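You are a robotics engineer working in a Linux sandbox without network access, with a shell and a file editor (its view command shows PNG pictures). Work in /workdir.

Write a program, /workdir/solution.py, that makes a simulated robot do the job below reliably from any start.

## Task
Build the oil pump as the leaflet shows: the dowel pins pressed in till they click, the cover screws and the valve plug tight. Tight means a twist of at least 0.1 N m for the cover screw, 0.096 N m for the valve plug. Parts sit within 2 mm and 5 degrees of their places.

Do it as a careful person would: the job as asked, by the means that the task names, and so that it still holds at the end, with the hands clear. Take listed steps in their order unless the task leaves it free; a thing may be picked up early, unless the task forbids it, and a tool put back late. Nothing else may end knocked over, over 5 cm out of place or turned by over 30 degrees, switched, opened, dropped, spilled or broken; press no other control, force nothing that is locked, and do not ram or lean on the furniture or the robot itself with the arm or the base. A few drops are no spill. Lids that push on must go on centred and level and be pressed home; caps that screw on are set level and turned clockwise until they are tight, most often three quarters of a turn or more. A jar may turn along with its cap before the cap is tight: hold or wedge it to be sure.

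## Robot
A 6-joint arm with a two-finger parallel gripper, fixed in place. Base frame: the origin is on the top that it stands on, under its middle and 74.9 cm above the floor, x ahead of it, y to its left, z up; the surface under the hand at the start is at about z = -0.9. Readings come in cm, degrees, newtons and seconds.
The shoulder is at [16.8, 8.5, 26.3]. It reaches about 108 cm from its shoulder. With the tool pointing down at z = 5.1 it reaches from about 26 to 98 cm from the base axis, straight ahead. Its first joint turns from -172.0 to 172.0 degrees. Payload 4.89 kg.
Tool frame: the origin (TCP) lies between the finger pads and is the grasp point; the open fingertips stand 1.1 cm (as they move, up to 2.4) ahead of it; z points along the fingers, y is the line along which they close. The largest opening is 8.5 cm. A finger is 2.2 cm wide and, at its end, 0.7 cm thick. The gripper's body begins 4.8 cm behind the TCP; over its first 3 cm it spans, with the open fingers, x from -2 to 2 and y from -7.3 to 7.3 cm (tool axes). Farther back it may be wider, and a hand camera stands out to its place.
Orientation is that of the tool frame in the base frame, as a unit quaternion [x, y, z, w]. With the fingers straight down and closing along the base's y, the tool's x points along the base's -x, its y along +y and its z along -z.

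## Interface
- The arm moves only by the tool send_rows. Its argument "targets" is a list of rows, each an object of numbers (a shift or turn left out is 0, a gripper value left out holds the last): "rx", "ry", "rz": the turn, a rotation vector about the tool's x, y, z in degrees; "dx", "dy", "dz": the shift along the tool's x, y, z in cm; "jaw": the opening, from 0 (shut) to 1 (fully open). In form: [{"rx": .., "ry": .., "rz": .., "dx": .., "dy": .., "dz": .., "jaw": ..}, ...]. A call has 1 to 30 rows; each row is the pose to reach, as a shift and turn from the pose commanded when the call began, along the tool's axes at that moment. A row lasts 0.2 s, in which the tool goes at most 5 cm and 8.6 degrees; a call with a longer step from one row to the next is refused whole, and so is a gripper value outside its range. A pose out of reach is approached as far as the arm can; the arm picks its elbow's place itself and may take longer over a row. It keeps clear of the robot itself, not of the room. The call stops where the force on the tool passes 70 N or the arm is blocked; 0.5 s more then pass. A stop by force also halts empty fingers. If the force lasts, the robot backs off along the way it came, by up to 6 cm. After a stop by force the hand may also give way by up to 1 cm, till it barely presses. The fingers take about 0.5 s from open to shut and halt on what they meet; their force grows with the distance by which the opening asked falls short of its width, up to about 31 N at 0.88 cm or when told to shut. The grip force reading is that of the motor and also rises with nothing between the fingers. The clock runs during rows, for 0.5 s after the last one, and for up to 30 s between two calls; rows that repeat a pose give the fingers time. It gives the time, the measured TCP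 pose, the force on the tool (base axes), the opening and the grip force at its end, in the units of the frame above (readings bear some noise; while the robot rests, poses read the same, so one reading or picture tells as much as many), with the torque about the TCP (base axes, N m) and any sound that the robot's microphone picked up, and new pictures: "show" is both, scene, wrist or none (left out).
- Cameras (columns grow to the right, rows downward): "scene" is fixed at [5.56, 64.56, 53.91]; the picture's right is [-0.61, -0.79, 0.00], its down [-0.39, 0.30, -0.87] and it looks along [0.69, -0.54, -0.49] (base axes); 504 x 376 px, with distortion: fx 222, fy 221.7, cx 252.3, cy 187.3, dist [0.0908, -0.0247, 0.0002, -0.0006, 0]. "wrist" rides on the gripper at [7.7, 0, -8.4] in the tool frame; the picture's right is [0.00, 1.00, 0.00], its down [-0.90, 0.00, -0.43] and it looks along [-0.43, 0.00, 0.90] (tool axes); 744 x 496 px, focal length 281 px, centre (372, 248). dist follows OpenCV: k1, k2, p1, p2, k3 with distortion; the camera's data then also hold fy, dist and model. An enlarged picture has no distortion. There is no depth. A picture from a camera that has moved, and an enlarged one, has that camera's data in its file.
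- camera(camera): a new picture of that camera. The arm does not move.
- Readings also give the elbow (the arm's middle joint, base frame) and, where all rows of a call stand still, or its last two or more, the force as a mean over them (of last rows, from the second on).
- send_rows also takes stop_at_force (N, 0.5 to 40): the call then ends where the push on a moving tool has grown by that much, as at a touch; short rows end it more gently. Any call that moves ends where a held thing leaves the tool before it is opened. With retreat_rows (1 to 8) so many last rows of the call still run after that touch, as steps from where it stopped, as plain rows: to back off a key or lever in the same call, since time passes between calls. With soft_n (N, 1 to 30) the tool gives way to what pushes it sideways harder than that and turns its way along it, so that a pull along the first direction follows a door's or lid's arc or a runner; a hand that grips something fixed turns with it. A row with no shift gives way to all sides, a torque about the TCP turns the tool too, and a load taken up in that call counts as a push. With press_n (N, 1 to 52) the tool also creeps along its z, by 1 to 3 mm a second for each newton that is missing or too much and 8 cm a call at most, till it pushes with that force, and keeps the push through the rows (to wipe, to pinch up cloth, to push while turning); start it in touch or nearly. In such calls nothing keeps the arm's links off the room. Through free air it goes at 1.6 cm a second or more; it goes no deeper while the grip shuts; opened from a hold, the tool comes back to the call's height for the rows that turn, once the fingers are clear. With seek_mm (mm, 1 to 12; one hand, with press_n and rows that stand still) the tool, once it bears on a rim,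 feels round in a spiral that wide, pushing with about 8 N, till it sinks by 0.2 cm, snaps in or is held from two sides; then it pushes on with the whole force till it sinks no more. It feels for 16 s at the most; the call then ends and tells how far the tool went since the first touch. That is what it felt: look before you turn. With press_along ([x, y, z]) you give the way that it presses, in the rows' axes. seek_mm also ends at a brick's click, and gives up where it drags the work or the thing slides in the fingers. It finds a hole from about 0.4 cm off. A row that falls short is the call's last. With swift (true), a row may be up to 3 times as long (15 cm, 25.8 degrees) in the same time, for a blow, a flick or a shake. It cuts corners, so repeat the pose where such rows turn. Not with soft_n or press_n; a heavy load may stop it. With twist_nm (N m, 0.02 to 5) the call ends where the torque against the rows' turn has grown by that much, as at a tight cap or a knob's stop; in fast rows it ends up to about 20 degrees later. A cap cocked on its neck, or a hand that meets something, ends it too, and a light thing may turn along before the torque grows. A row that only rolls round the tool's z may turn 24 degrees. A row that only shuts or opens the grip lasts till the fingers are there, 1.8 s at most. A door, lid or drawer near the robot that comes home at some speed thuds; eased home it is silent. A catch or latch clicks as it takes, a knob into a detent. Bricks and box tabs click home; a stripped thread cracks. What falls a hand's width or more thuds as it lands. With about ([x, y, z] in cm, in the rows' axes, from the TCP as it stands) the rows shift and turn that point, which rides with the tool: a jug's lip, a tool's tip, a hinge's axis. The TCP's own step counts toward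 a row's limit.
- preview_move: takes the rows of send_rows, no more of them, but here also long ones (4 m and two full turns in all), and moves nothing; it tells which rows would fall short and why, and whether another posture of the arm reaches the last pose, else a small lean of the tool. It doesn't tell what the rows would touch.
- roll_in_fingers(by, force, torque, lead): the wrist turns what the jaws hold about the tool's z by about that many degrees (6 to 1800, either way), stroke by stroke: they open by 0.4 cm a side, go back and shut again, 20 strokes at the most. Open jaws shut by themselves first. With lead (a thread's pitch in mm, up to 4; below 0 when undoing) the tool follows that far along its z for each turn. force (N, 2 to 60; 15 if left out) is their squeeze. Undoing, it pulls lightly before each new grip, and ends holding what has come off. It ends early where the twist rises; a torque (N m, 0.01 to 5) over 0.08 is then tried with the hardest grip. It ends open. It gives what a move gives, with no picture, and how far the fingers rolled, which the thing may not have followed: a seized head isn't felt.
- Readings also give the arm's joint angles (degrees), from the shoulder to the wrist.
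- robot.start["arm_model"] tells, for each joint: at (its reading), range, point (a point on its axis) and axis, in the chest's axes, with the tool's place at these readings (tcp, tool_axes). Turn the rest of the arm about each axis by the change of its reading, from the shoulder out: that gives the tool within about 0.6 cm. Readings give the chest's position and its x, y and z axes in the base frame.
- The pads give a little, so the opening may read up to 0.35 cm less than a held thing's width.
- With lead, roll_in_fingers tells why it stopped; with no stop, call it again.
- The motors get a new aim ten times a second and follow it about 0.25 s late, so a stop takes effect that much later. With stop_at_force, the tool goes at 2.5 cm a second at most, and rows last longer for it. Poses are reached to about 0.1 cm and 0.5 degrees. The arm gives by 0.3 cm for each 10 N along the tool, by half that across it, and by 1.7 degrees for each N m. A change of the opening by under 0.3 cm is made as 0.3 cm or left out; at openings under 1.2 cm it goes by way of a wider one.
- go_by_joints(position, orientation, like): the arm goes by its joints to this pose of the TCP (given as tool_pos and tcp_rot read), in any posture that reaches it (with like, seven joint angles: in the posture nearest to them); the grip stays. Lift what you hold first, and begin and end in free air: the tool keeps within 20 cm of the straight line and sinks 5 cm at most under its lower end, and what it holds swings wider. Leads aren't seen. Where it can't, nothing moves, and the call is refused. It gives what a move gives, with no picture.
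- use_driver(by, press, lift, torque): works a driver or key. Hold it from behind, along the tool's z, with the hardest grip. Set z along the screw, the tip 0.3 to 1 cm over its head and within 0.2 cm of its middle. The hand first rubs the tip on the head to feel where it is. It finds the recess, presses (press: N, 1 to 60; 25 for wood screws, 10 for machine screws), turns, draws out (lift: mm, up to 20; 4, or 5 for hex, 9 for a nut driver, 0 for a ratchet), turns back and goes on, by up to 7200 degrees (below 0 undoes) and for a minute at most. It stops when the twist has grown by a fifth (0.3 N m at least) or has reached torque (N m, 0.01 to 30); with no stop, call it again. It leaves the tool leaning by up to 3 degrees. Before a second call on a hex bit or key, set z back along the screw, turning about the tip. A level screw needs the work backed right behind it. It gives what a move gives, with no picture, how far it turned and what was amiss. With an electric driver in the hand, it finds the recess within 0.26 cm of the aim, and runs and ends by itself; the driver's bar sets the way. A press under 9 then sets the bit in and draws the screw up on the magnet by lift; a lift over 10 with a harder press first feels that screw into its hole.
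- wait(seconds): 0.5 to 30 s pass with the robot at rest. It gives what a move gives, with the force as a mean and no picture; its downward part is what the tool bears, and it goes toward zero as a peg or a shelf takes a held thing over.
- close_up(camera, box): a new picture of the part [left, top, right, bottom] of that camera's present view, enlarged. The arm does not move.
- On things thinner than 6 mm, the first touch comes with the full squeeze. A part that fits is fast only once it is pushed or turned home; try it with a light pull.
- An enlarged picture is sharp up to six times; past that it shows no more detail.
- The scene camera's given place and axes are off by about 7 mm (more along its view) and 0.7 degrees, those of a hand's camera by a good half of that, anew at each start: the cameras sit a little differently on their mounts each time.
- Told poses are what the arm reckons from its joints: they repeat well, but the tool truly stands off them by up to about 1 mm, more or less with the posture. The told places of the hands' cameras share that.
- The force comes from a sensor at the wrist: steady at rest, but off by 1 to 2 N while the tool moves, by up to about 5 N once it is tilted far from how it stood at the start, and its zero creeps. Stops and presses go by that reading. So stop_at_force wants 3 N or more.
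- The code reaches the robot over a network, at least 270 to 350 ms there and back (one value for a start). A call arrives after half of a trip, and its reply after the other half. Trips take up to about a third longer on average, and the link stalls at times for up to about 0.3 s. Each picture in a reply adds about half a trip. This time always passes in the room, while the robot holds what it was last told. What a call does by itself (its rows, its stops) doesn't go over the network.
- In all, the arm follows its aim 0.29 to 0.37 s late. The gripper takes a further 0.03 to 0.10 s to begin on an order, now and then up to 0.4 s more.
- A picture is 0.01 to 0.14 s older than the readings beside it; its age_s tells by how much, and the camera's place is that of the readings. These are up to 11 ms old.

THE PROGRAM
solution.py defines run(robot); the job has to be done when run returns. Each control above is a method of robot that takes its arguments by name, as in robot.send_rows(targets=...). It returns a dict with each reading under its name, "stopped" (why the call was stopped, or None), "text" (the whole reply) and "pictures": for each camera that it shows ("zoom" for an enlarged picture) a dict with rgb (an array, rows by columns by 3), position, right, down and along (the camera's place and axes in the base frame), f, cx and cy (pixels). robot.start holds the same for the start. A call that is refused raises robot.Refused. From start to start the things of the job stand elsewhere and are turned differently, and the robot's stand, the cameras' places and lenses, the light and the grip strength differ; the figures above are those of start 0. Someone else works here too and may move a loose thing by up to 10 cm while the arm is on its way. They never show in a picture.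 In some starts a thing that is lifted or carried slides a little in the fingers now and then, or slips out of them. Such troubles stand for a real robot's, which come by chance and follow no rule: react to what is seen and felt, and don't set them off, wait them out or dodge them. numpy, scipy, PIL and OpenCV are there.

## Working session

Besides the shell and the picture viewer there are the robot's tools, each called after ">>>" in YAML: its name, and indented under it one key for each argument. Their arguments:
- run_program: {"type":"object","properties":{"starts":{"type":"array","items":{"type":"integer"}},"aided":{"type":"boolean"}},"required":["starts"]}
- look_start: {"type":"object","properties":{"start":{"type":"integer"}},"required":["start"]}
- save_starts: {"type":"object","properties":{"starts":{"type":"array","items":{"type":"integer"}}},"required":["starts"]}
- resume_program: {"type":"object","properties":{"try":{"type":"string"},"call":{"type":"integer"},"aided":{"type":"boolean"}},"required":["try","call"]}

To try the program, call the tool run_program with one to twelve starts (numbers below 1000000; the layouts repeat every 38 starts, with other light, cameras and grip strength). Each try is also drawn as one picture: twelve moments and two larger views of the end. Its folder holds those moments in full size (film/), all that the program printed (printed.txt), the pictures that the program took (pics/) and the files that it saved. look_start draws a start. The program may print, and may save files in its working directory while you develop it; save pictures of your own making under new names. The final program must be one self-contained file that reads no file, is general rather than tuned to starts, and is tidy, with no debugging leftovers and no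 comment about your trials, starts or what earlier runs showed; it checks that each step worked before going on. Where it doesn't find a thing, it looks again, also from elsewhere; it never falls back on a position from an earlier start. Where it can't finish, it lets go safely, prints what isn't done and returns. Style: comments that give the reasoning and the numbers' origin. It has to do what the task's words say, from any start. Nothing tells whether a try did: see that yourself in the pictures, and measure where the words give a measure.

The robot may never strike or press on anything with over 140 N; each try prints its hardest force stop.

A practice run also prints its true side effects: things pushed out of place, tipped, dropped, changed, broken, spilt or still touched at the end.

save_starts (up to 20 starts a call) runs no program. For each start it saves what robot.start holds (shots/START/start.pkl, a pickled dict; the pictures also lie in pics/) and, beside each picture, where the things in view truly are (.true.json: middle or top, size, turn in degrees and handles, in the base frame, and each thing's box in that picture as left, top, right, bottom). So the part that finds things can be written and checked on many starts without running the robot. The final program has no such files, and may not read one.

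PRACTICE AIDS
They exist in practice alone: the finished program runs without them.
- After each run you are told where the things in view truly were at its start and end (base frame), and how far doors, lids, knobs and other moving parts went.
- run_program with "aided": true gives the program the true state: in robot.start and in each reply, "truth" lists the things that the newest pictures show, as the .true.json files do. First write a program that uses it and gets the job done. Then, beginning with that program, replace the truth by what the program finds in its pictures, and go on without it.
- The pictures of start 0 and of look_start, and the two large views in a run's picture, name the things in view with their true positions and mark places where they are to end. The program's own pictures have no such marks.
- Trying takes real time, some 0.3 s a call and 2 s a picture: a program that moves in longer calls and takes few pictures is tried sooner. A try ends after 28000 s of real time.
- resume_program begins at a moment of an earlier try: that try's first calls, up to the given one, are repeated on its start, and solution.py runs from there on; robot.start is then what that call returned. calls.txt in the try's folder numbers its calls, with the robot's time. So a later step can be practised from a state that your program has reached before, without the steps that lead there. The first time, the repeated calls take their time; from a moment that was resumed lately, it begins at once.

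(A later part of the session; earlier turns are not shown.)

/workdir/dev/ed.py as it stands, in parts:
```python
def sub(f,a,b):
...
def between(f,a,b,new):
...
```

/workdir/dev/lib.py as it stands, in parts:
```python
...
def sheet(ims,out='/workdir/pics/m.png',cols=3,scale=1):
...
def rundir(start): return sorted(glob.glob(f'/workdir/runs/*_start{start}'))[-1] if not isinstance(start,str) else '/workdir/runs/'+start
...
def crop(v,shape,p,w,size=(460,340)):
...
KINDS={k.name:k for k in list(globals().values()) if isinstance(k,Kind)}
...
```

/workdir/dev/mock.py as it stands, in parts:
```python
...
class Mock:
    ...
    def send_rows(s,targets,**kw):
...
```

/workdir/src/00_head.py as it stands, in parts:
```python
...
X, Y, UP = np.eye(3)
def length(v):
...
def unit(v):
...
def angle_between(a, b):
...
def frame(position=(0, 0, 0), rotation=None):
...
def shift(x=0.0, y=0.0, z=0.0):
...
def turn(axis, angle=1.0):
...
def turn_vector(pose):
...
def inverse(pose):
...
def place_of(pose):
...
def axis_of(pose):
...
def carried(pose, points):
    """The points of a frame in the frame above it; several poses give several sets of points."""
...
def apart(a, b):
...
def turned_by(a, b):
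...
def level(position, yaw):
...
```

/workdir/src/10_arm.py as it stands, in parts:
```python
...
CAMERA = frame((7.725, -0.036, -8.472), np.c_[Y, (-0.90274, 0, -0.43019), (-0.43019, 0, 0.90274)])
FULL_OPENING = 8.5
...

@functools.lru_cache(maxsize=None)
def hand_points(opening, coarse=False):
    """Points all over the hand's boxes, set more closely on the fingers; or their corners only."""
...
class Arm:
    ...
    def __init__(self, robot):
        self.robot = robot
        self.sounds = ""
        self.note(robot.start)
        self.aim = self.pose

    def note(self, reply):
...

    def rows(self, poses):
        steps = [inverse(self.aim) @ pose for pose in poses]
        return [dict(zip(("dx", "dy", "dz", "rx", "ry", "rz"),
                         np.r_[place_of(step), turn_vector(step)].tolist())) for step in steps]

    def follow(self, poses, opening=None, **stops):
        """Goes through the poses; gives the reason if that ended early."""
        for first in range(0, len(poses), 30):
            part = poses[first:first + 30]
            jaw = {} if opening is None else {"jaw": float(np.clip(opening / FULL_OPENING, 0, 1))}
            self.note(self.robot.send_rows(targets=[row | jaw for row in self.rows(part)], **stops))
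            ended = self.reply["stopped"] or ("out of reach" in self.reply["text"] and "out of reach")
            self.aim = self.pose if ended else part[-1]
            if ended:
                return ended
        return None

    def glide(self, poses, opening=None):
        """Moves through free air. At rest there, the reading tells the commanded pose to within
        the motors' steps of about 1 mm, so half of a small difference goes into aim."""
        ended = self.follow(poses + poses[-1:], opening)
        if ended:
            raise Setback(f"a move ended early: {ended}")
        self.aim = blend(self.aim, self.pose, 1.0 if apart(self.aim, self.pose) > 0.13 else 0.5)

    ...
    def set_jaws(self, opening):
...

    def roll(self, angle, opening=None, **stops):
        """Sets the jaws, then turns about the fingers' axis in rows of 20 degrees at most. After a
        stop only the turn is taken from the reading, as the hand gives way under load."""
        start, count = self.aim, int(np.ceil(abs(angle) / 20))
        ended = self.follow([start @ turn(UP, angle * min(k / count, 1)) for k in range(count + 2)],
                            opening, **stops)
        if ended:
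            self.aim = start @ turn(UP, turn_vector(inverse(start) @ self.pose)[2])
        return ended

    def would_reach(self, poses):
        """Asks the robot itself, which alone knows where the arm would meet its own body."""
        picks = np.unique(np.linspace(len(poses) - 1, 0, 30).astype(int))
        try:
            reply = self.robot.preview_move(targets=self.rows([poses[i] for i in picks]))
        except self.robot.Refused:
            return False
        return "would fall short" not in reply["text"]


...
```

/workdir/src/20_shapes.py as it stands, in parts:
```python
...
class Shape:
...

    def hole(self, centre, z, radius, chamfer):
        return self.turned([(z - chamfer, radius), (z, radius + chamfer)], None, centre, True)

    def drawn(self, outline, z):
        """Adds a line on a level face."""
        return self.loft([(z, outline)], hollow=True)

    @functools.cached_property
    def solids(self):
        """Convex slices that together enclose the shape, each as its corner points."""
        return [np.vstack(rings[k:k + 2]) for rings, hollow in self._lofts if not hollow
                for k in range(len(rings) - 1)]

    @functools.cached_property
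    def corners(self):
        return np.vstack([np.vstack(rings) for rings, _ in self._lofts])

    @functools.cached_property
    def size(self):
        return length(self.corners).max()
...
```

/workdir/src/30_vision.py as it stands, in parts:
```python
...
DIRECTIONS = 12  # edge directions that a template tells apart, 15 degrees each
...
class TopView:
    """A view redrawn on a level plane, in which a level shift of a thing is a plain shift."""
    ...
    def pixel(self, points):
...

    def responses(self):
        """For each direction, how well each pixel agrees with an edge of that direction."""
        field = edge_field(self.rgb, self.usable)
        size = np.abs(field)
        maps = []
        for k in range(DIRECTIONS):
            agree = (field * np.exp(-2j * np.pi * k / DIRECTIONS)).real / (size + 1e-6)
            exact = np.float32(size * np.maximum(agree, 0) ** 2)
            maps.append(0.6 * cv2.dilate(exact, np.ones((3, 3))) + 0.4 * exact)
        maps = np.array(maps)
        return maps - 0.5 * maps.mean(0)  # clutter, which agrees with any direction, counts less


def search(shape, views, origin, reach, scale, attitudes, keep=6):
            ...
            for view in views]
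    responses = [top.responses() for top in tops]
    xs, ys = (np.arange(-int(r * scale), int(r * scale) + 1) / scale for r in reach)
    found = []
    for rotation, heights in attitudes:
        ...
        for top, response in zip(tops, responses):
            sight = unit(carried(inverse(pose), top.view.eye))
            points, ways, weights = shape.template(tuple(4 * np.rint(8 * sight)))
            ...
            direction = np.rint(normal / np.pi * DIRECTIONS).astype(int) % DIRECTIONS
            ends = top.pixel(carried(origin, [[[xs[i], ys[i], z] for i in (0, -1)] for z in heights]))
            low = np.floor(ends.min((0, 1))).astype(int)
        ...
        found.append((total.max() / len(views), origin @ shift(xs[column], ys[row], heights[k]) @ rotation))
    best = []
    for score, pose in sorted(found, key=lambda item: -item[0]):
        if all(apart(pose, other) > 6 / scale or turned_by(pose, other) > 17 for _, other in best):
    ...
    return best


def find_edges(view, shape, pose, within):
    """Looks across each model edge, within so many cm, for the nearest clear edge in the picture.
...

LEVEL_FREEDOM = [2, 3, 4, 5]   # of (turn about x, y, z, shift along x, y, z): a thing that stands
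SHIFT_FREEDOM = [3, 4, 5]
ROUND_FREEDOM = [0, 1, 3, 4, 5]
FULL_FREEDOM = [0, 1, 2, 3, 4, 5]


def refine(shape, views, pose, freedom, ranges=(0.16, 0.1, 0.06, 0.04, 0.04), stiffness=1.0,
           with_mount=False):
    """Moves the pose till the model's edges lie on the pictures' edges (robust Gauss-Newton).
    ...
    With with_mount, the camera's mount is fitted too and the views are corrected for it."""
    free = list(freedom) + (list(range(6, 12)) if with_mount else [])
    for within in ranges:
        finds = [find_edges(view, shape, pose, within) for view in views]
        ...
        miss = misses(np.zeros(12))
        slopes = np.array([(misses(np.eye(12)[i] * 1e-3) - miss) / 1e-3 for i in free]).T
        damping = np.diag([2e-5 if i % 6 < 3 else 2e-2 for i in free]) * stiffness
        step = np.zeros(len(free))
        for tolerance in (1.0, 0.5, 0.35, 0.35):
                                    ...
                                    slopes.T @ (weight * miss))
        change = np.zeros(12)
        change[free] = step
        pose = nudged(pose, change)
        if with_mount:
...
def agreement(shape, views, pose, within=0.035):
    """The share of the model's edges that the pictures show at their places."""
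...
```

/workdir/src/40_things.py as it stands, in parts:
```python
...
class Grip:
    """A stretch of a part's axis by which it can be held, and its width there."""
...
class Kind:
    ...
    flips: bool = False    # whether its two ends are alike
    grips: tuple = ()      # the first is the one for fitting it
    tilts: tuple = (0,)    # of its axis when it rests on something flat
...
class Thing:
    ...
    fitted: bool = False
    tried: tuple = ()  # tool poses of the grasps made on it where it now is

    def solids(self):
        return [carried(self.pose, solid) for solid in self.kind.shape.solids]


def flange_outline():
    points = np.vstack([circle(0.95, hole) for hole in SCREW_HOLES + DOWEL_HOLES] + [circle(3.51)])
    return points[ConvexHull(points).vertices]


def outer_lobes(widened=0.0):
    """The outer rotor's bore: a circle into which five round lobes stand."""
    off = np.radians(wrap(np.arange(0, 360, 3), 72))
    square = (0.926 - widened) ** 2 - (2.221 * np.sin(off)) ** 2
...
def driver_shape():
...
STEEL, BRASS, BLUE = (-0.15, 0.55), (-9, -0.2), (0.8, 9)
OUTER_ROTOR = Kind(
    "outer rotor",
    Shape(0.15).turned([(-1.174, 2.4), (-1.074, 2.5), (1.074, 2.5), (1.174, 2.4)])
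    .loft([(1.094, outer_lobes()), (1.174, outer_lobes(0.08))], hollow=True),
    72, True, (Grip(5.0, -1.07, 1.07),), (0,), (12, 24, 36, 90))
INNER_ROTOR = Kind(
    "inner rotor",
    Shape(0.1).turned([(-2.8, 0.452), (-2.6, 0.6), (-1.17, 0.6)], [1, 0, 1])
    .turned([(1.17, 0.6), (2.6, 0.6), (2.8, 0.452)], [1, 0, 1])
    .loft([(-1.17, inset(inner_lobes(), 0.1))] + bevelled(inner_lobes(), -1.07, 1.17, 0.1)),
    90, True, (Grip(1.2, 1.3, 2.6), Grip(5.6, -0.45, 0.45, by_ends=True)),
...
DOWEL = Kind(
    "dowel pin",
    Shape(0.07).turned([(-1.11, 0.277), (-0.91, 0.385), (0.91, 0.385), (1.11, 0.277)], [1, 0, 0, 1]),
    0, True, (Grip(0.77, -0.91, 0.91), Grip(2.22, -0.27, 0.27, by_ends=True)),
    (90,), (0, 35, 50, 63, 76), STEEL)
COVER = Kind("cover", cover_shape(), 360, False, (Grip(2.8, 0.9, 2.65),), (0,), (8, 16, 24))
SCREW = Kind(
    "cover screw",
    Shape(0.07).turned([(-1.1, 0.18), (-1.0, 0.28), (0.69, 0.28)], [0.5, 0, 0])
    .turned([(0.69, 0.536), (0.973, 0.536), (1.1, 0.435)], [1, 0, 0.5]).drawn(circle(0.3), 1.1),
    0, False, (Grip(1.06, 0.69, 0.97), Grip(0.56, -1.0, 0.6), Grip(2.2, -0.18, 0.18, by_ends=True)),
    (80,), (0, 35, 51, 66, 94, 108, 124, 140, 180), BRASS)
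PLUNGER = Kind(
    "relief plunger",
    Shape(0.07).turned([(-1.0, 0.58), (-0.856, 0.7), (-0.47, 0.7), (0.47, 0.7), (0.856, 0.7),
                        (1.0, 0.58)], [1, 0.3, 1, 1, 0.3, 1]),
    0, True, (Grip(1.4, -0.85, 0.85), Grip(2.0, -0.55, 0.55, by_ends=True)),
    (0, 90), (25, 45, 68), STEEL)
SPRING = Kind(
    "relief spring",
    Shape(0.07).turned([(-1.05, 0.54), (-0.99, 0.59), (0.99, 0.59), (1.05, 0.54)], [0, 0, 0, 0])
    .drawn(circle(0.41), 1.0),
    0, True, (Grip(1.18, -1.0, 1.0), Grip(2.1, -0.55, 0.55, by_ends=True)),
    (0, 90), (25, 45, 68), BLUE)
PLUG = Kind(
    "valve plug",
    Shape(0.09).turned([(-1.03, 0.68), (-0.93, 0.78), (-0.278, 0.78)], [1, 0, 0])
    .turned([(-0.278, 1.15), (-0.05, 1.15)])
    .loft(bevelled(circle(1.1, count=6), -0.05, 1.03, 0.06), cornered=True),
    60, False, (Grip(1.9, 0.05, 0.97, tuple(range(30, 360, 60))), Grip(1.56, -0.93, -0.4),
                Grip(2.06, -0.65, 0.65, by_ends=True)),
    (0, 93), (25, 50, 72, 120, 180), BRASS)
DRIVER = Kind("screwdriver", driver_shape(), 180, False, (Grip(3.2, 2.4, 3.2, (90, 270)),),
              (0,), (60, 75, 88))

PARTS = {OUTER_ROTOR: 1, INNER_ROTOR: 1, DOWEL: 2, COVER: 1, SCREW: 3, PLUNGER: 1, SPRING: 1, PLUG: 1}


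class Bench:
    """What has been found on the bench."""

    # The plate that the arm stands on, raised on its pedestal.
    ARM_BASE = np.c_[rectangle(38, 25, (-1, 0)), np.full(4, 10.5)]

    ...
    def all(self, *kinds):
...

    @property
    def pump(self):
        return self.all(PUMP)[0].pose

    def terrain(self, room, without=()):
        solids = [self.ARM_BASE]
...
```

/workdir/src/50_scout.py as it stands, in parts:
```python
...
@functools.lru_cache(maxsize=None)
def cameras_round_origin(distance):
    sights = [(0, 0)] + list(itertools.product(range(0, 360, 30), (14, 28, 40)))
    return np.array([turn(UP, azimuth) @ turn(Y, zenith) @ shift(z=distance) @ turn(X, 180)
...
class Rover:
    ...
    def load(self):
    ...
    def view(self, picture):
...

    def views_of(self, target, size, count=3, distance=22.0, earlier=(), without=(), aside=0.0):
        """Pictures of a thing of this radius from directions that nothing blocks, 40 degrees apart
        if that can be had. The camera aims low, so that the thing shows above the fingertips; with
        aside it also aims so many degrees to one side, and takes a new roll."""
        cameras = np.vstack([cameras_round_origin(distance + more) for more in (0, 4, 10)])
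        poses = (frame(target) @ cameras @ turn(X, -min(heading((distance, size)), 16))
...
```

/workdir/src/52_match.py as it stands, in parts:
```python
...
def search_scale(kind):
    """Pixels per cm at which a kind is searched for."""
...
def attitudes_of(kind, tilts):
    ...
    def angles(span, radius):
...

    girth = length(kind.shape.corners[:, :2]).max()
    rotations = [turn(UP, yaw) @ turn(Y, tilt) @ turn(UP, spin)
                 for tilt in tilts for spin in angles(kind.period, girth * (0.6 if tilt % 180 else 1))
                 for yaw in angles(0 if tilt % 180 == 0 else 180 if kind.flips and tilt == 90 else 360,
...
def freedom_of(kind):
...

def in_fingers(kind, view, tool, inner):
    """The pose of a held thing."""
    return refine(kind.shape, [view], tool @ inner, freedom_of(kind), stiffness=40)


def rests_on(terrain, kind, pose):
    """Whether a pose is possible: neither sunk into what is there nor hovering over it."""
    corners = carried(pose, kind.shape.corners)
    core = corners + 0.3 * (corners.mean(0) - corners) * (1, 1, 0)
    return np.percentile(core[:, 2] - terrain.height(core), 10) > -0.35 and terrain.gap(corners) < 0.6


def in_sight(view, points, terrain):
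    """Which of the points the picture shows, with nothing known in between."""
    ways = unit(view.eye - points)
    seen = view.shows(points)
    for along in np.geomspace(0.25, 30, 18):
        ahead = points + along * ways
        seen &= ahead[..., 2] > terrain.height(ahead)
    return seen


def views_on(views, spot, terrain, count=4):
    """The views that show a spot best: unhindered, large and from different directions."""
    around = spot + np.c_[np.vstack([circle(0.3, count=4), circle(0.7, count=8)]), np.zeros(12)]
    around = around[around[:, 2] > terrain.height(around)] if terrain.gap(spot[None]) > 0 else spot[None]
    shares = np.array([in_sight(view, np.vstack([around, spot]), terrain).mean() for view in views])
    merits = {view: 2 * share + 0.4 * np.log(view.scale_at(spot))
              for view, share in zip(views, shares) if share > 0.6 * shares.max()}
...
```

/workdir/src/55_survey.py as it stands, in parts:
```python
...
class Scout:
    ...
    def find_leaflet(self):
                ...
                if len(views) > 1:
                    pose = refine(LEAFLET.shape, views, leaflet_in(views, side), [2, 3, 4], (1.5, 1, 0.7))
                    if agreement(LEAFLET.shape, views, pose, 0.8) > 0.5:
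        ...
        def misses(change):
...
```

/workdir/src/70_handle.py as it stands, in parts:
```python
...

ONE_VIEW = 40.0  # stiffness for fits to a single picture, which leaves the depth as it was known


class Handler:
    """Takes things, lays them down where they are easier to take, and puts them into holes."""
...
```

```bash
cd /workdir && cp -r src src_v1 && python3 - <<'E'
exec(open('dev/ed.py').read())
# ---- arm
f='src/10_arm.py'
sub(f,'''        self.sounds = ""
        self.note(robot.start)''','''        self.sounds, self.told_to_shut = "", False
        self.note(robot.start)''')
sub(f,'''    def rows(self, poses):''','''    @property
    def squeezes(self):
        return self.told_to_shut and self.opening > 0.3

    def rows(self, poses):''')
between(f,'''        for first in range(0, len(poses), 30):''','''    def glide(''','''        jaw = {}
        if opening is not None:
            jaw, self.told_to_shut = {"jaw": min(float(opening) / FULL_OPENING, 1)}, opening == 0
        for first in range(0, len(poses), 30):
            part = poses[first:first + 30]
            self.note(self.robot.send_rows(targets=[row | jaw for row in self.rows(part)], **stops))
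            ended = "out of reach" if "out of reach" in self.reply["text"] else self.reply["stopped"]
            self.aim = self.pose if ended or "press_n" in stops else part[-1]
            if ended:
                return ended
        return None

''')
between(f,'''    def roll(self''','''    def would_reach''','''    def roll(self, angle, opening=None, sink=0.0, step=20.0, **stops):
        """Sets the jaws, then turns about the fingers' axis while going so far along it."""
        if opening is not None:
            self.set_jaws(opening)
        shares = np.r_[np.linspace(0, 1, int(np.ceil(abs(angle) / step)) + 1)[1:], 1, 1]
        return self.follow([self.aim @ level(share * sink * UP, share * angle) for share in shares],
                           **stops)

    def drive(self, angle, torque):
        """Works a held screwdriver, pressing as for machine screws; gives the turn and the stop."""
        self.note(self.robot.use_driver(by=angle, press=10, lift=4, torque=torque))
        self.aim = self.pose
        return self.reply.get("turned") or 0.0, self.reply["stopped"] or ""

''')
# ---- shapes
f='src/20_shapes.py'
between(f,'''    @functools.lru_cache(maxsize=None)
    def template''','''    @functools.lru_cache(maxsize=None)
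    def above''','''    def template(self, pose, eye):
        """A hundred of the edges seen from about the direction of eye."""
        return self._template(tuple(4 * np.rint(8 * unit(carried(inverse(pose), eye)))))

    @functools.lru_cache(maxsize=None)
    def _template(self, eye):
        edges = self.edges(np.eye(4), eye)
        picks = np.linspace(0, len(edges[0]) - 1, min(len(edges[0]), 100)).astype(int)
        return [column[picks] for column in edges]

''')
# ---- vision
f='src/30_vision.py'
sub(f,'''    def responses(self):''','''    def strokes(self, pose, points, ways):
        """The pixels of a shape's edge points, and the index of the direction at each."""
        pixels = self.pixel(carried(pose, points))
        tangent = self.pixel(carried(pose, points + 0.01 * ways)) - pixels
        normal = np.arctan2(tangent[..., 0], -tangent[..., 1])
        return pixels, np.rint(normal / np.pi * DIRECTIONS).astype(int) % DIRECTIONS

    def responses(self):''')
between(f,'''            sight = unit(carried(inverse(pose), top.view.eye))''','''            ends = top.pixel''','''            points, ways, weights = shape.template(pose, top.view.eye)
            pixels, direction = top.strokes(pose, points, ways)
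''')
sub(f,'''    best = []
    for score, pose in sorted(found''','''    return distinct(found, scale, keep)


def distinct(found, scale, keep):
    """The best of some (score, pose), without those that lie within six pixels of a better one."""
    best = []
    for score, pose in sorted(found''')
# ---- things
f='src/40_things.py'
sub(f,'''    tried: tuple = ()  # tool poses of the grasps made on it where it now is
''','''    tried: tuple = ()  # tool poses of the grasps made on it where it now is
    sunk_to: float = None  # the height in its own frame below which it is hidden in a hole

    @property
    def shape(self):
        return self.kind.shape if self.sunk_to is None else self.kind.shape.above(self.sunk_to)

    def corners(self):
        return carried(self.pose, self.kind.shape.corners)

    def covers(self, spot, margin):
        outline = cv2.convexHull(np.float32(self.corners()[:, :2]))
        return cv2.pointPolygonTest(outline, spot[:2].tolist(), True) > -margin
''')
sub(f,"    grips: tuple = ()      # the first is the one for fitting it","    grips: tuple = ()      # the best first")
between(f,'''    60, False, (Grip(1.9''','''class Bench''','''    60, False, (Grip(1.9, 0.05, 0.97, tuple(range(30, 360, 60))),
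                Grip(2.1, 0.05, 0.97),  # off its flats, the jaws turn it as they close
                Grip(1.56, -0.93, -0.4), Grip(2.06, -0.65, 0.65, by_ends=True)),
    (0, 93), (25, 50, 72, 120, 180), BRASS)
DRIVER = Kind(
    "screwdriver", driver_shape(),
    180, False, (Grip(3.2, 2.4, 3.2, (90, 270)), Grip(3.4, 2.0, 3.6)),
    (88,), (35, 50, 64, 76, 100, 115))

WANTED = {OUTER_ROTOR: 1, INNER_ROTOR: 1, DOWEL: 2, COVER: 1, SCREW: 3, PLUNGER: 1, SPRING: 1,
          PLUG: 1, DRIVER: 1}


''')
# ---- rover
f='src/50_scout.py'
sub(f,'''def cameras_round_origin(distance):
    sights = [(0, 0)] + list(itertools.product(range(0, 360, 30), (14, 28, 40)))''','''def cameras_round_origin(distance, slant):
    sights = [(0, 0)] + list(itertools.product(range(0, 360, 30), slant * np.array([0.35, 0.7, 1])))''')
sub(f,'''    def views_of(self, target, size, count=3, distance=22.0, earlier=(), without=(), aside=0.0):
        """Pictures of a thing of this radius from directions that nothing blocks, 40 degrees apart
        if that can be had. The camera aims low, so that the thing shows above the fingertips; with
        aside it also aims so many degrees to one side, and takes a new roll."""
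        cameras = np.vstack([cameras_round_origin(distance + more) for more in (0, 4, 10)])''','''    def views_of(self, target, size, count=3, distance=22.0, earlier=(), without=(), aside=0.0,
                 slant=40):
        """Pictures of a thing of this radius from directions that nothing blocks, up to slant off
        the plumb line and 40 degrees apart if that can be had.

        The camera aims low, so that the thing shows above the fingertips; with aside it also aims
        so many degrees to one side, and takes a new roll."""
        cameras = np.vstack([cameras_round_origin(distance + more, slant) for more in (0, 4, 10)])''')
# ---- match
f='src/52_match.py'
between(f,'def in_fingers','def rests_on','''def in_fingers(kind, view, tool, inner):
    """The (agreement, pose) of a held thing, which may have slid and swivelled between the pads."""
    shape, scale, was = kind.shape, search_scale(kind), tool @ inner

    def steps(reach, size):
        return np.arange(-(reach // size), reach // size + 1) * size

    facing = TopView(view, frame(place_of(was), view.pose[:3, :3]), 2 * shape.size + 3, scale)
    responses, found = facing.responses(), []
    slides = np.array([shift(x, 0, z) for x in steps(1.3, 1.5 / scale) for z in steps(2.4, 1.5 / scale)])
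    girth = length(shape.corners[:, :2]).max()
    for swivel in steps(45, np.degrees(3 / scale / shape.size)):
        for spin in steps(min(kind.period / 2, 30), np.degrees(3 / scale / girth)):
            turned = frame(place_of(inner)) @ turn(Y, swivel) @ frame(rotation=inner[:3, :3]) @ turn(UP, spin)
            points, ways, weights = shape.template(tool @ turned, view.eye)
            pixels, directions = facing.strokes(tool @ slides @ turned, points, ways)
            at = np.clip(np.rint(pixels).astype(int), 0, 2 * facing.half)
            scores = responses[directions, at[..., 1], at[..., 0]] @ weights / weights.sum()
            scores -= 0.02 * length(place_of(slides))  # of two like fits, the lesser slide
            found.append((scores.max(), tool @ slides[scores.argmax()] @ turned))
    stayed = refine(shape, [view], was, freedom_of(kind), stiffness=ONE_VIEW)
    slid = [refine(shape, [view], pose, freedom_of(kind), np.geomspace(2 / scale, 0.04, 8), stiffness=4)
            for _, pose in distinct(found, 2 * scale, 3)]
    fits = [(agreement(shape, [view], pose), pose) for pose in [stayed] + slid]
    return max(fits, key=lambda fit: fit[0] + 0.05 * (fit[1] is stayed))


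''')
sub('src/30_vision.py','''FULL_FREEDOM = [0, 1, 2, 3, 4, 5]
''','''FULL_FREEDOM = [0, 1, 2, 3, 4, 5]
ONE_VIEW = 40.0  # the stiffness of fits to a single picture, which keeps the depth as it was known
''')
sub('src/70_handle.py','''ONE_VIEW = 40.0  # stiffness for fits to a single picture, which leaves the depth as it was known


''','')
E
cat dev/ed.py; cat > dev/h2.py <<'E'
exec(open('/workdir/dev/lib.py').read())
run=sys.argv[1]; ims=[]
for i,f in enumerate(sorted(glob.glob(rundir(run)+'/d/*hand.pkl'))):
    d=load(run,'hand',i); k=KINDS[d['kind']]; v=d['views'][0]; t=time.time()
    m,p=in_fingers(k,v,d['tool'],d['inner']); q=inverse(d['tool'])@p; t=time.time()-t
    # perturbed prior
    rng=np.random.default_rng(i); e=[]
    for _ in range(3):
        i2=frame(place_of(q)+rng.uniform(-1,1,3)*(.5,0,.7))@turn(Y,rng.uniform(-20,20))@frame(rotation=q[:3,:3])
        m2,p2=in_fingers(k,v,d['tool'],i2); e.append(f'{apart(p,p2):.2f}/{angle_between(axis_of(p),axis_of(p2)):.0f}/{m2:.2f}')
    print(f[-13:-9],k.name[:10].ljust(10),f'{m:.2f}',place_of(q-d['inner']),turn_vector(q@inverse(d['inner'])).round(0),f'{t:.1f}s',*e)
E
python3 dev/h2.py 034_start1
```

```text
def sub(f,a,b):
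    f='/workdir/src/'+f if '/' not in f else f
    s=open(f).read(); assert s.count(a)==1,(f,a,s.count(a)); open(f,'w').write(s.replace(a,b))
def between(f,a,b,new):
    f='/workdir/src/'+f if '/' not in f else f
    s=open(f).read(); i=s.index(a); j=s.index(b,i) if b else len(s); open(f,'w').write(s[:i]+new+s[j:])
0226 outer roto 0.85 [-0.04  0.02  0.53] [ 0. -4.  0.] 0.3s 0.00/0/0.85 0.00/0/0.85 0.00/0/0.85
0231 outer roto 0.82 [-0.05  0.    0.49] [ 1. -4.  0.] 0.2s 0.00/0/0.82 0.00/0/0.82 0.00/0/0.82
0236 outer roto 0.83 [-0.1  -0.02  0.55] [ 1. -4.  1.] 0.2s 0.00/0/0.83 0.00/0/0.83 0.00/0/0.83
0241 outer roto 0.84 [-0.13 -0.05  0.55] [ 1. -5.  2.] 0.2s 0.00/0/0.84 0.00/0/0.84 0.00/0/0.84
0246 outer roto 0.84 [-0.17  0.01  0.6 ] [ 1. -4.  1.] 0.2s 0.00/0/0.84 0.00/0/0.84 0.00/0/0.84
0251 outer roto 0.83 [-0.25 -0.01  0.59] [ 1. -5.  2.] 0.2s 0.00/0/0.83 0.00/0/0.83 0.00/0/0.83
0256 outer roto 0.85 [-0.2   0.04  0.48] [-2. -3.  1.] 0.2s 0.00/0/0.85 0.00/0/0.85 0.00/0/0.85
0261 outer roto 0.83 [-0.1   0.03  0.22] [-3. -4.  3.] 0.2s 0.00/0/0.83 0.00/0/0.83 0.00/0/0.83
0292 outer roto 0.89 [ 0.01 -0.03 -0.03] [ 0. -0.  0.] 0.2s 0.00/0/0.89 0.00/0/0.89 0.00/0/0.89
0327 inner roto 0.72 [-0.06 -0.04  0.02] [1. 0. 0.] 0.2s 0.46/11/0.37 0.46/16/0.45 0.46/16/0.32
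0362 dowel pin  0.85 [-0.    0.07  0.03] [ 0. -1.  0.] 0.2s 0.47/10/0.75 0.40/19/0.76 2.19/10/0.76
0419 dowel pin  0.81 [-0.    0.06  0.04] [ 1. -1. -1.] 0.2s 2.09/17/0.84 2.09/17/0.84 0.02/0/0.81
0520 cover      0.74 [ 0.08 -0.01  0.18] [-0.  3. -4.] 0.3s 0.00/0/0.74 0.00/0/0.74 0.00/0/0.74
0552 cover scre 0.68 [-0.01 -0.   -0.03] [ 0. -1. -0.] 0.2s 0.22/1/0.66 0.09/0/0.67 0.11/0/0.68
0581 cover scre 0.80 [ 0.02 -0.02 -0.01] [-0.  0. -0.] 0.2s 2.07/25/0.48 2.41/24/0.48 0.41/13/0.61
0617 cover scre 0.77 [0.02 0.   0.01] [ 1.  0. -1.] 0.2s 0.01/0/0.77 0.00/0/0.77 0.00/0/0.77
0652 cover scre 0.71 [-0.01 -0.01  0.02] [ 0. -4. -0.] 0.2s 0.01/0/0.71 0.02/0/0.71 0.02/0/0.71
0687 screwdrive 0.75 [0.01 0.02 0.07] [0. 1. 0.] 0.1s 0.00/0/0.76 1.59/21/0.42 0.00/0/0.76
0694 screwdrive 0.78 [ 0.01 -0.01  0.01] [-0.  0. -0.] 0.1s 0.00/0/0.78 0.00/0/0.78 0.00/0/0.78
0701 screwdrive 0.76 [-0.01 -0.03 -0.03] [0. 0. 0.] 0.1s 0.39/1/0.58 0.00/0/0.76 0.00/0/0.76
0708 screwdrive 0.75 [0.02 0.01 0.02] [-0. -0. -5.] 0.1s 1.05/23/0.50 0.01/0/0.75 0.00/0/0.75
0715 screwdrive 0.76 [-0.02  0.04 -0.02] [-0. -0. -1.] 0.1s 0.00/0/0.75 1.09/6/0.42 0.96/13/0.46
0722 screwdrive 0.78 [ 0.01 -0.02 -0.01] [ 0.  0. -0.] 0.1s 1.11/22/0.53 0.00/0/0.78 2.16/17/0.42
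0729 screwdrive 0.32 [-0.48 -0.24  0.03] [  5. -17. -19.] 0.1s 1.01/12/0.36 1.02/14/0.45 1.16/1/0.39
0736 screwdrive 0.35 [-0.84 -0.25  0.81] [  6. -16. -19.] 0.1s 0.16/1/0.36 0.99/15/0.39 1.09/14/0.39
0743 screwdrive 0.40 [ 0.72 -0.04 -0.64] [  1. -38.   6.] 0.1s 0.33/5/0.39 0.84/41/0.58 1.43/43/0.50
0750 screwdrive 0.40 [ 0.75 -0.13 -1.15] [  1. -38.   7.] 0.1s 0.14/2/0.44 1.13/18/0.41 0.17/3/0.43
0757 screwdrive 0.36 [-0.96  0.    0.49] [ -1. -18.  -5.] 0.1s 0.61/11/0.43 1.13/14/0.42 1.04/14/0.43
0764 screwdrive 0.70 [-0.06 -0.01 -1.31] [0. 3. 1.] 0.1s 1.37/33/0.38 1.80/31/0.47 0.32/22/0.37
0771 screwdrive 0.30 [ 1.02 -0.05  1.43] [ -1. -20.   6.] 0.1s 2.20/3/0.31 0.39/6/0.22 2.24/3/0.40
0778 screwdrive 0.36 [-0.89  0.1  -0.19] [ -1. -17. -12.] 0.1s 1.79/18/0.47 2.24/17/0.77 2.25/16/0.77
0783 screwdrive 0.34 [-0.59  0.07 -0.72] [ -0. -17. -13.] 0.1s 1.69/17/0.76 1.70/17/0.76 0.51/20/0.31
0836 relief plu 0.85 [ 0.01 -0.   -0.  ] [-0.  1. -0.] 0.2s 0.37/5/0.43 0.66/8/0.47 0.37/4/0.73
0871 relief spr 0.90 [ 0.01  0.01 -0.  ] [0. 1. 0.] 0.1s 0.55/12/0.68 0.63/34/0.84 0.29/55/0.74
0910 valve plug 0.83 [ 0.05 -0.02  0.03] [ 0.  1. -0.] 0.6s 1.43/12/0.42 0.57/19/0.46 0.60/13/0.38
```

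```bash
cd /workdir && python3 - <<'E'
exec(open('dev/ed.py').read())
f='src/30_vision.py'
between(f,'LEVEL_FREEDOM = ','ONE_VIEW','''# The ways in which a fit may move a thing, as rows of (turn about its x, y, z, shift along them).
FULL_FREEDOM = np.eye(6)
LEVEL_FREEDOM, SHIFT_FREEDOM, ROUND_FREEDOM = FULL_FREEDOM[2:], FULL_FREEDOM[3:], FULL_FREEDOM[[0, 1, 3, 4, 5]]
''')
sub(f,'''    free = list(freedom) + (list(range(6, 12)) if with_mount else [])
''','''    free = np.vstack([np.c_[freedom, 0 * freedom], np.eye(12)[6 if with_mount else 12:]])
    damping = np.diag(free ** 2 @ np.tile(np.repeat([2e-5, 2e-2], 3), 2)) * stiffness
''')
sub(f,'''        slopes = np.array([(misses(np.eye(12)[i] * 1e-3) - miss) / 1e-3 for i in free]).T
        damping = np.diag([2e-5 if i % 6 < 3 else 2e-2 for i in free]) * stiffness
''','''        slopes = np.array([(misses(way * 1e-3) - miss) / 1e-3 for way in free]).T
''')
sub(f,'''        change = np.zeros(12)
        change[free] = step
''','''        change = step @ free
''')
sub('src/55_survey.py','[2, 3, 4], (1.5','LEVEL_FREEDOM[:3], (1.5')
f='src/52_match.py'
between(f,'def in_fingers','def rests_on','''def in_fingers(kind, view, tool, inner):
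    """The (agreement, pose) of a held thing, which may have slid and swivelled between the pads."""
    shape, scale, was = kind.shape, 2 * search_scale(kind), tool @ inner

    def steps(reach, size):
        return np.arange(-(reach // size), reach // size + 1) * size

    def oddness(pose):
        return 0.1 * apart(pose, was) + 0.004 * np.degrees(np.arccos((axis_of(pose) @ axis_of(was)).clip(-1, 1)))

    facing = TopView(view, frame(place_of(was), view.pose[:3, :3]), 2 * shape.size + 2, scale)
    responses, found = facing.responses(), []
    reach = 0.6 + 0.35 * shape.size
    slides = np.array([shift(x, 0, z) for x in steps(1, 2 / scale) for z in steps(reach, 2 / scale)])
    for swivel, spin in itertools.product(steps(45 / shape.size, np.degrees(2 / scale / shape.size)),
                                          steps(min(kind.period / 2, 30), np.degrees(3 / scale / shape.girth))):
        turned = frame(place_of(inner), (turn(Y, swivel) @ inner @ turn(UP, spin))[:3, :3])
        points, ways, weights = shape.template(tool @ turned, view.eye)
        poses = tool @ slides @ turned
        pixels, directions = facing.strokes(poses, points, ways)
        at = np.clip(np.rint(pixels).astype(int), 0, 2 * facing.half)
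        scores = responses[directions, at[..., 1], at[..., 0]] @ weights / weights.sum() - 0.3 * oddness(poses)
        found += [(scores[k], poses[k]) for k in np.argsort(scores)[-5:]]
    ways = inner[:3, :3]  # its rows are the tool's axes in the thing's frame
    play = np.array([np.r_[ways[1], 0, 0, 0], np.r_[0, 0, 0, ways[0]], np.r_[0, 0, 0, ways[2]]]
                    + [FULL_FREEDOM[2]] * bool(kind.period))
    slid = [refine(shape, [view], pose, play, np.geomspace(3 / scale, 0.05, 6), stiffness=2)
            for _, pose in distinct(found, 3 * scale, 12, 4)]
    poses = [refine(shape, [view], pose, freedom_of(kind), stiffness=ONE_VIEW) for pose in [was] + slid]
    return max(((agreement(shape, [view], pose), pose) for pose in poses),
               key=lambda fit: fit[0] - oddness(fit[1]) + 0.03 * (fit[1] is poses[0]))


''')
sub(f,'''    girth = length(kind.shape.corners[:, :2]).max()
''','')
sub(f,'angles(kind.period, girth * ','angles(kind.period, kind.shape.girth * ')
sub('src/20_shapes.py','''    def template(self, pose, eye):''','''    @functools.cached_property
    def girth(self):
        return length(self.corners[:, :2]).max()

    def template(self, pose, eye):''')
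f='src/30_vision.py'
between(f,'    return distinct(found, scale, keep)','def find_edges','''    return distinct(found, keep, 6 / scale, 17)


def distinct(found, keep, distance, angle):
    """The best of some (score, pose), without those that are much the same as a better one."""
    best = []
    for score, pose in sorted(found, key=lambda item: -item[0]):
        if all(apart(pose, other) > distance or turned_by(pose, other) > angle for _, other in best):
            best.append((score, pose))
        if len(best) == keep:
            break
    return best


''')
sub('src/52_match.py','distinct(found, 3 * scale, 12, 4)','distinct(found, 12, 3 / scale, 12 / shape.size)')
E
sed -i 's/rng.uniform(-20,20)/rng.uniform(-1,1)*25\/k.shape.size/; s/(.5,0,.7)/(.4,0,.7)/' dev/h2.py; python3 dev/h2.py 034_start1 | tail -28
```

```text
0261 outer roto 0.83 [-0.1   0.03  0.22] [-3. -4.  3.] 0.8s 0.00/0/0.83 0.00/0/0.83 0.00/0/0.83
0292 outer roto 0.89 [ 0.01 -0.03 -0.03] [ 0. -0.  0.] 0.9s 0.00/0/0.89 0.00/0/0.89 0.00/0/0.89
0327 inner roto 0.72 [-0.06 -0.04  0.02] [1. 0. 0.] 0.6s 0.31/6/0.36 0.51/11/0.37 0.02/0/0.71
0362 dowel pin  0.85 [-0.    0.07  0.03] [ 0. -1.  0.] 0.4s 0.01/1/0.83 0.01/1/0.83 0.01/1/0.83
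0419 dowel pin  0.81 [-0.    0.06  0.04] [ 1. -1. -1.] 0.4s 0.02/0/0.81 0.01/0/0.81 0.04/1/0.81
0520 cover      0.74 [ 0.08 -0.01  0.18] [-0.  3. -4.] 0.9s 0.00/0/0.74 0.00/0/0.74 0.00/0/0.74
0552 cover scre 0.68 [-0.01 -0.   -0.03] [ 0. -1. -0.] 0.6s 0.22/1/0.68 0.22/1/0.68 0.11/0/0.68
0581 cover scre 0.80 [ 0.02 -0.02 -0.01] [-0.  0. -0.] 0.5s 0.05/0/0.80 0.05/0/0.80 0.04/0/0.80
0617 cover scre 0.77 [0.02 0.   0.01] [ 1.  0. -1.] 0.5s 0.01/0/0.77 0.00/0/0.78 0.03/0/0.79
0652 cover scre 0.71 [-0.01 -0.01  0.02] [ 0. -4. -0.] 0.5s 0.01/0/0.71 0.02/0/0.72 0.02/0/0.71
0687 screwdrive 0.75 [0.01 0.02 0.07] [0. 1. 0.] 0.5s 0.00/0/0.75 0.00/0/0.76 0.00/0/0.75
0694 screwdrive 0.78 [ 0.01 -0.01  0.01] [-0.  0. -0.] 0.4s 0.00/0/0.78 0.00/0/0.78 0.00/0/0.78
0701 screwdrive 0.76 [-0.01 -0.03 -0.03] [0. 0. 0.] 0.4s 0.00/0/0.76 0.00/0/0.76 0.00/0/0.76
0708 screwdrive 0.75 [0.02 0.01 0.02] [-0. -0. -5.] 0.4s 0.00/0/0.75 0.00/0/0.75 0.00/0/0.75
0715 screwdrive 0.76 [-0.02  0.04 -0.02] [-0. -0. -1.] 0.4s 0.00/0/0.76 0.00/0/0.76 0.00/0/0.77
0722 screwdrive 0.78 [ 0.01 -0.02 -0.01] [ 0.  0. -0.] 0.4s 0.00/0/0.79 0.00/0/0.79 0.00/0/0.79
0729 screwdrive 0.60 [-0.13  0.02 -0.31] [ 0.  3. -2.] 0.4s 0.68/2/0.82 0.73/2/0.83 0.68/2/0.82
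0736 screwdrive 0.82 [ 0.22 -0.02 -0.99] [ 1.  0. -2.] 0.4s 0.08/0/0.82 0.12/0/0.81 0.05/0/0.83
0743 screwdrive 0.84 [ 0.21  0.08 -0.95] [ 0.  1. -1.] 0.4s 0.07/0/0.86 0.02/0/0.84 0.08/0/0.86
0750 screwdrive 0.78 [ 0.03  0.02 -1.21] [ 1.  1. -2.] 0.4s 0.19/1/0.82 0.19/1/0.82 0.05/0/0.81
0757 screwdrive 0.74 [-0.01  0.02 -1.02] [-0.  1.  0.] 0.4s 0.50/2/0.80 0.39/1/0.82 0.43/1/0.82
0764 screwdrive 0.81 [ 0.2  -0.02 -1.8 ] [ 0.  1. -1.] 0.4s 0.04/0/0.81 0.09/0/0.81 0.03/0/0.81
0771 screwdrive 0.81 [ 0.09  0.04 -2.04] [-0.  1. -0.] 0.4s 0.02/0/0.81 0.18/1/0.82 0.11/0/0.82
0778 screwdrive 0.75 [ 0.1   0.02 -2.01] [-0.  1. -1.] 0.4s 0.21/1/0.77 0.20/1/0.77 0.20/1/0.77
0783 screwdrive 0.76 [ 0.13  0.06 -2.1 ] [-1.  0. -1.] 0.4s 0.12/0/0.77 0.14/1/0.77 0.13/0/0.78
0836 relief plu 0.85 [ 0.01 -0.   -0.  ] [-0.  1. -0.] 0.6s 0.00/0/0.85 0.00/0/0.85 0.00/0/0.85
0871 relief spr 0.90 [ 0.01  0.01 -0.  ] [0. 1. 0.] 0.4s 0.03/0/0.90 0.05/0/0.89 0.41/3/0.85
0910 valve plug 0.83 [ 0.05 -0.02  0.03] [ 0.  1. -0.] 1.6s 0.01/0/0.83 0.01/0/0.83 0.01/0/0.83
```

```bash
cd /workdir && cat > dev/h4.py <<'E'
exec(open('/workdir/dev/lib.py').read())
ims=[]; _d=distinct
def distinct(f,*a):
    global C; C=_d(f,*a); return C
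for n,i in (('0327_hand',9),('0729_hand',None)):
    d=load('034_start1',n); k=KINDS[d['kind']]; v=d['views'][0]; q=d['inner']
    if i:
        rng=np.random.default_rng(i); i2=frame(place_of(q)+rng.uniform(-1,1,3)*(.4,0,.7))@turn(Y,rng.uniform(-1,1)*25/k.shape.size)@frame(rotation=q[:3,:3])
    else: i2=q
    m,p=in_fingers(k,v,d['tool'],i2); print(m,place_of(i2-q))
    for s,c in C[:6]: c=inverse(d['tool'])@c; print('  ',round(s,2),place_of(c-q),turn_vector(c@inverse(q)).round(0))
    ims.append(crop(v,k.shape,p,3*k.shape.size,(600,500)))
sheet(ims,cols=2)
E
python3 dev/h4.py
```

```text
0.3761528206660909 [0.3  0.   0.14]
   0.18 [0.46 0.   1.48] [-0.  2. -0.]
   0.18 [0.8  0.   1.15] [0. 5. 9.]
   0.18 [0.63 0.   1.65] [ 1. 12.  9.]
   0.18 [1.13 0.   1.15] [ 2. 12. 18.]
   0.18 [0.96 0.   1.48] [ 1. 12.  9.]
   0.18 [0.63 0.   1.48] [0. 5. 9.]
0.5972370516942146 [0. 0. 0.]
   0.36 [-0.44  0.    0.22] [ 0.  3. 11.]
   0.35 [-0.44 -0.   -0.  ] [ 0.  0. 11.]
   0.35 [-0.44  0.    0.22] [ 1.  5. 11.]
   0.34 [-0.44  0.    0.22] [ -0.   3. -11.]
   0.34 [-0.67  0.    0.67] [ 1.  5. 11.]
   0.33 [-0.67  0.    0.67] [ 0.  3. 11.]
```

View /workdir/pics/m.png

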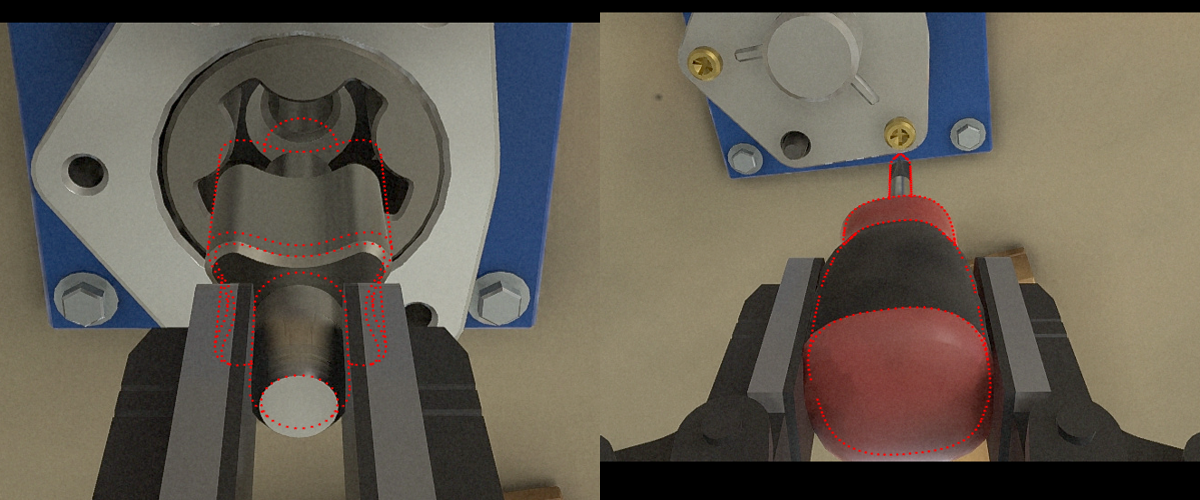

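```bash
cd /workdir && python3 - <<'E'
exec(open('dev/ed.py').read())
f='src/52_match.py'
between(f,'def in_fingers','def rests_on','''def slid_poses(kind, view, tool, inner):
    """A coarse search for a held thing among the slides and swivels that the pads allow."""
    def steps(reach, size):
        return np.arange(-(reach // size), reach // size + 1) * size

    shape, scale = kind.shape, min(30, 3.5 * search_scale(kind))
    facing = TopView(view, frame(place_of(tool @ inner), view.pose[:3, :3]), 2 * shape.size + 2, scale)
    responses, found = facing.responses(), []
    sight = place_of(inner - CAMERA) * (1, 0, 1)  # along it, a slide shows only as a change of size
    reach, swing = 0.7 + 0.25 * shape.size, 45 / shape.size
    slides = np.array([frame(across * np.cross(Y, unit(sight)) + along * unit(sight))
                       for across in steps(reach, 2 / scale)
                       for along in steps(reach, 2 / scale * length(sight) / shape.size)])
    for swivel, spin in itertools.product(
            steps(swing, np.degrees(2.5 / scale / shape.size)),
            steps(min(kind.period / 2, swing), np.degrees(3 / scale / shape.girth))):
        turned = frame(place_of(inner), (turn(Y, swivel) @ inner @ turn(UP, spin))[:3, :3])
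        points, ways, weights = shape.template(tool @ turned, view.eye)
        poses = tool @ slides @ turned
        pixels, directions = facing.strokes(poses, points, ways)
        columns, rows = np.moveaxis(np.clip(np.rint(pixels).astype(int), 0, 2 * facing.half), -1, 0)
        shown = np.maximum(facing.usable[rows, columns] @ weights, 0.5 * weights.sum())
        scores = responses[directions, rows, columns] @ weights / shown - 0.03 * length(place_of(slides))
        found += [(scores[k], poses[k]) for k in np.argsort(scores)[-5:]]
    return [pose for _, pose in distinct(found, 12, 0.3, 15 / shape.size)]


def in_fingers(kind, view, tool, inner):
    """The (agreement, pose) of a held thing. Of two fits that are about as good, the one that has
    slid less is taken."""
    def merit(fit):
        slid = 0.1 * apart(fit[1], was) + 0.004 * angle_between(axis_of(fit[1]), axis_of(was))
        return fit[0] - slid + 0.03 * (fit[1] is poses[0])

    was, (x, y, z) = tool @ inner, inner[:3, :3]  # the tool's axes in the thing's frame
    play = np.array([np.r_[y, 0 * y], np.r_[0 * x, x], np.r_[0 * z, z]]
                    + [FULL_FREEDOM[2]] * bool(kind.period))
    poses = [was] + [refine(kind.shape, [view], pose, play, np.geomspace(0.2, 0.05, 8), stiffness=2)
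                     for pose in slid_poses(kind, view, tool, inner)]
    poses = [refine(kind.shape, [view], pose, freedom_of(kind), stiffness=ONE_VIEW) for pose in poses]
    return max(((agreement(kind.shape, [view], pose), pose) for pose in poses), key=merit)


''')
E
python3 dev/h2.py 034_start1 | tail -28 | awk 'NR<13||NR>15'
```

```text
0261 outer roto 0.83 [-0.1   0.03  0.22] [-3. -4.  3.] 1.0s 0.00/0/0.83 0.00/0/0.83 0.00/0/0.83
0292 outer roto 0.89 [ 0.01 -0.03 -0.03] [ 0. -0.  0.] 1.0s 0.00/0/0.89 0.00/0/0.89 0.00/0/0.89
0327 inner roto 0.72 [-0.06 -0.04  0.02] [1. 0. 0.] 0.6s 0.03/0/0.71 0.02/0/0.71 0.02/0/0.71
0362 dowel pin  0.85 [-0.    0.07  0.03] [ 0. -1.  0.] 0.3s 0.01/1/0.83 0.01/1/0.83 0.01/1/0.83
0419 dowel pin  0.81 [-0.    0.06  0.04] [ 1. -1. -1.] 0.3s 0.02/0/0.81 0.01/0/0.81 0.02/0/0.81
0520 cover      0.74 [ 0.08 -0.01  0.18] [-0.  3. -4.] 1.1s 0.00/0/0.74 0.00/0/0.74 0.00/0/0.74
0552 cover scre 0.68 [-0.01 -0.   -0.03] [ 0. -1. -0.] 0.4s 0.11/0/0.68 0.22/1/0.68 0.11/0/0.68
0581 cover scre 0.80 [ 0.02 -0.02 -0.01] [-0.  0. -0.] 0.3s 0.05/0/0.80 0.05/0/0.80 0.05/0/0.80
0617 cover scre 0.77 [0.02 0.   0.01] [ 1.  0. -1.] 0.3s 0.01/0/0.77 0.01/0/0.77 0.13/0/0.78
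0652 cover scre 0.71 [-0.01 -0.01  0.02] [ 0. -4. -0.] 0.3s 0.01/0/0.71 0.01/0/0.71 0.02/0/0.71
0687 screwdrive 0.75 [0.01 0.02 0.07] [0. 1. 0.] 0.5s 0.00/0/0.75 0.00/0/0.75 0.00/0/0.75
0694 screwdrive 0.78 [ 0.01 -0.01  0.01] [-0.  0. -0.] 0.5s 0.02/0/0.79 0.00/0/0.78 0.00/0/0.78
0722 screwdrive 0.78 [ 0.01 -0.02 -0.01] [ 0.  0. -0.] 0.5s 0.00/0/0.79 0.00/0/0.79 0.00/0/0.79
0729 screwdrive 0.83 [ 0.19  0.01 -0.96] [-0.  1. -3.] 0.5s 0.01/0/0.83 0.01/0/0.83 0.08/0/0.81
0736 screwdrive 0.83 [ 0.2  -0.02 -0.96] [ 1.  0. -2.] 0.5s 0.06/0/0.82 0.01/0/0.84 0.02/0/0.83
0743 screwdrive 0.84 [ 0.24  0.08 -1.03] [ 0.  1. -0.] 0.5s 0.01/0/0.86 0.01/0/0.86 0.01/0/0.86
0750 screwdrive 0.80 [ 0.09  0.02 -1.33] [ 1.  0. -2.] 0.5s 0.05/0/0.82 0.05/0/0.82 0.03/0/0.82
0757 screwdrive 0.82 [ 0.19  0.01 -1.4 ] [-0.  0. -1.] 0.4s 0.07/0/0.80 0.02/0/0.81 0.05/0/0.81
0764 screwdrive 0.80 [ 0.14 -0.02 -1.68] [ 0.  1. -1.] 0.4s 0.17/1/0.81 0.11/0/0.81 0.14/0/0.81
0771 screwdrive 0.81 [ 0.14  0.04 -2.14] [-0.  1. -0.] 0.4s 0.05/0/0.81 0.08/0/0.81 0.07/0/0.81
0778 screwdrive 0.78 [ 0.14  0.02 -2.09] [-0.  0. -1.] 0.4s 0.10/0/0.77 0.10/0/0.77 0.11/0/0.77
0783 screwdrive 0.77 [ 0.14  0.06 -2.13] [-1.  0. -1.] 0.4s 0.01/0/0.76 0.10/0/0.77 0.10/0/0.77
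0836 relief plu 0.85 [ 0.01 -0.   -0.  ] [-0.  1. -0.] 0.3s 0.00/0/0.85 0.00/0/0.85 0.00/0/0.85
0871 relief spr 0.90 [ 0.01  0.01 -0.  ] [0. 1. 0.] 0.3s 0.17/1/0.88 0.01/0/0.90 0.73/5/0.90
0910 valve plug 0.83 [ 0.05 -0.02  0.03] [ 0.  1. -0.] 0.8s 0.01/0/0.83 0.01/0/0.83 0.01/0/0.83
```

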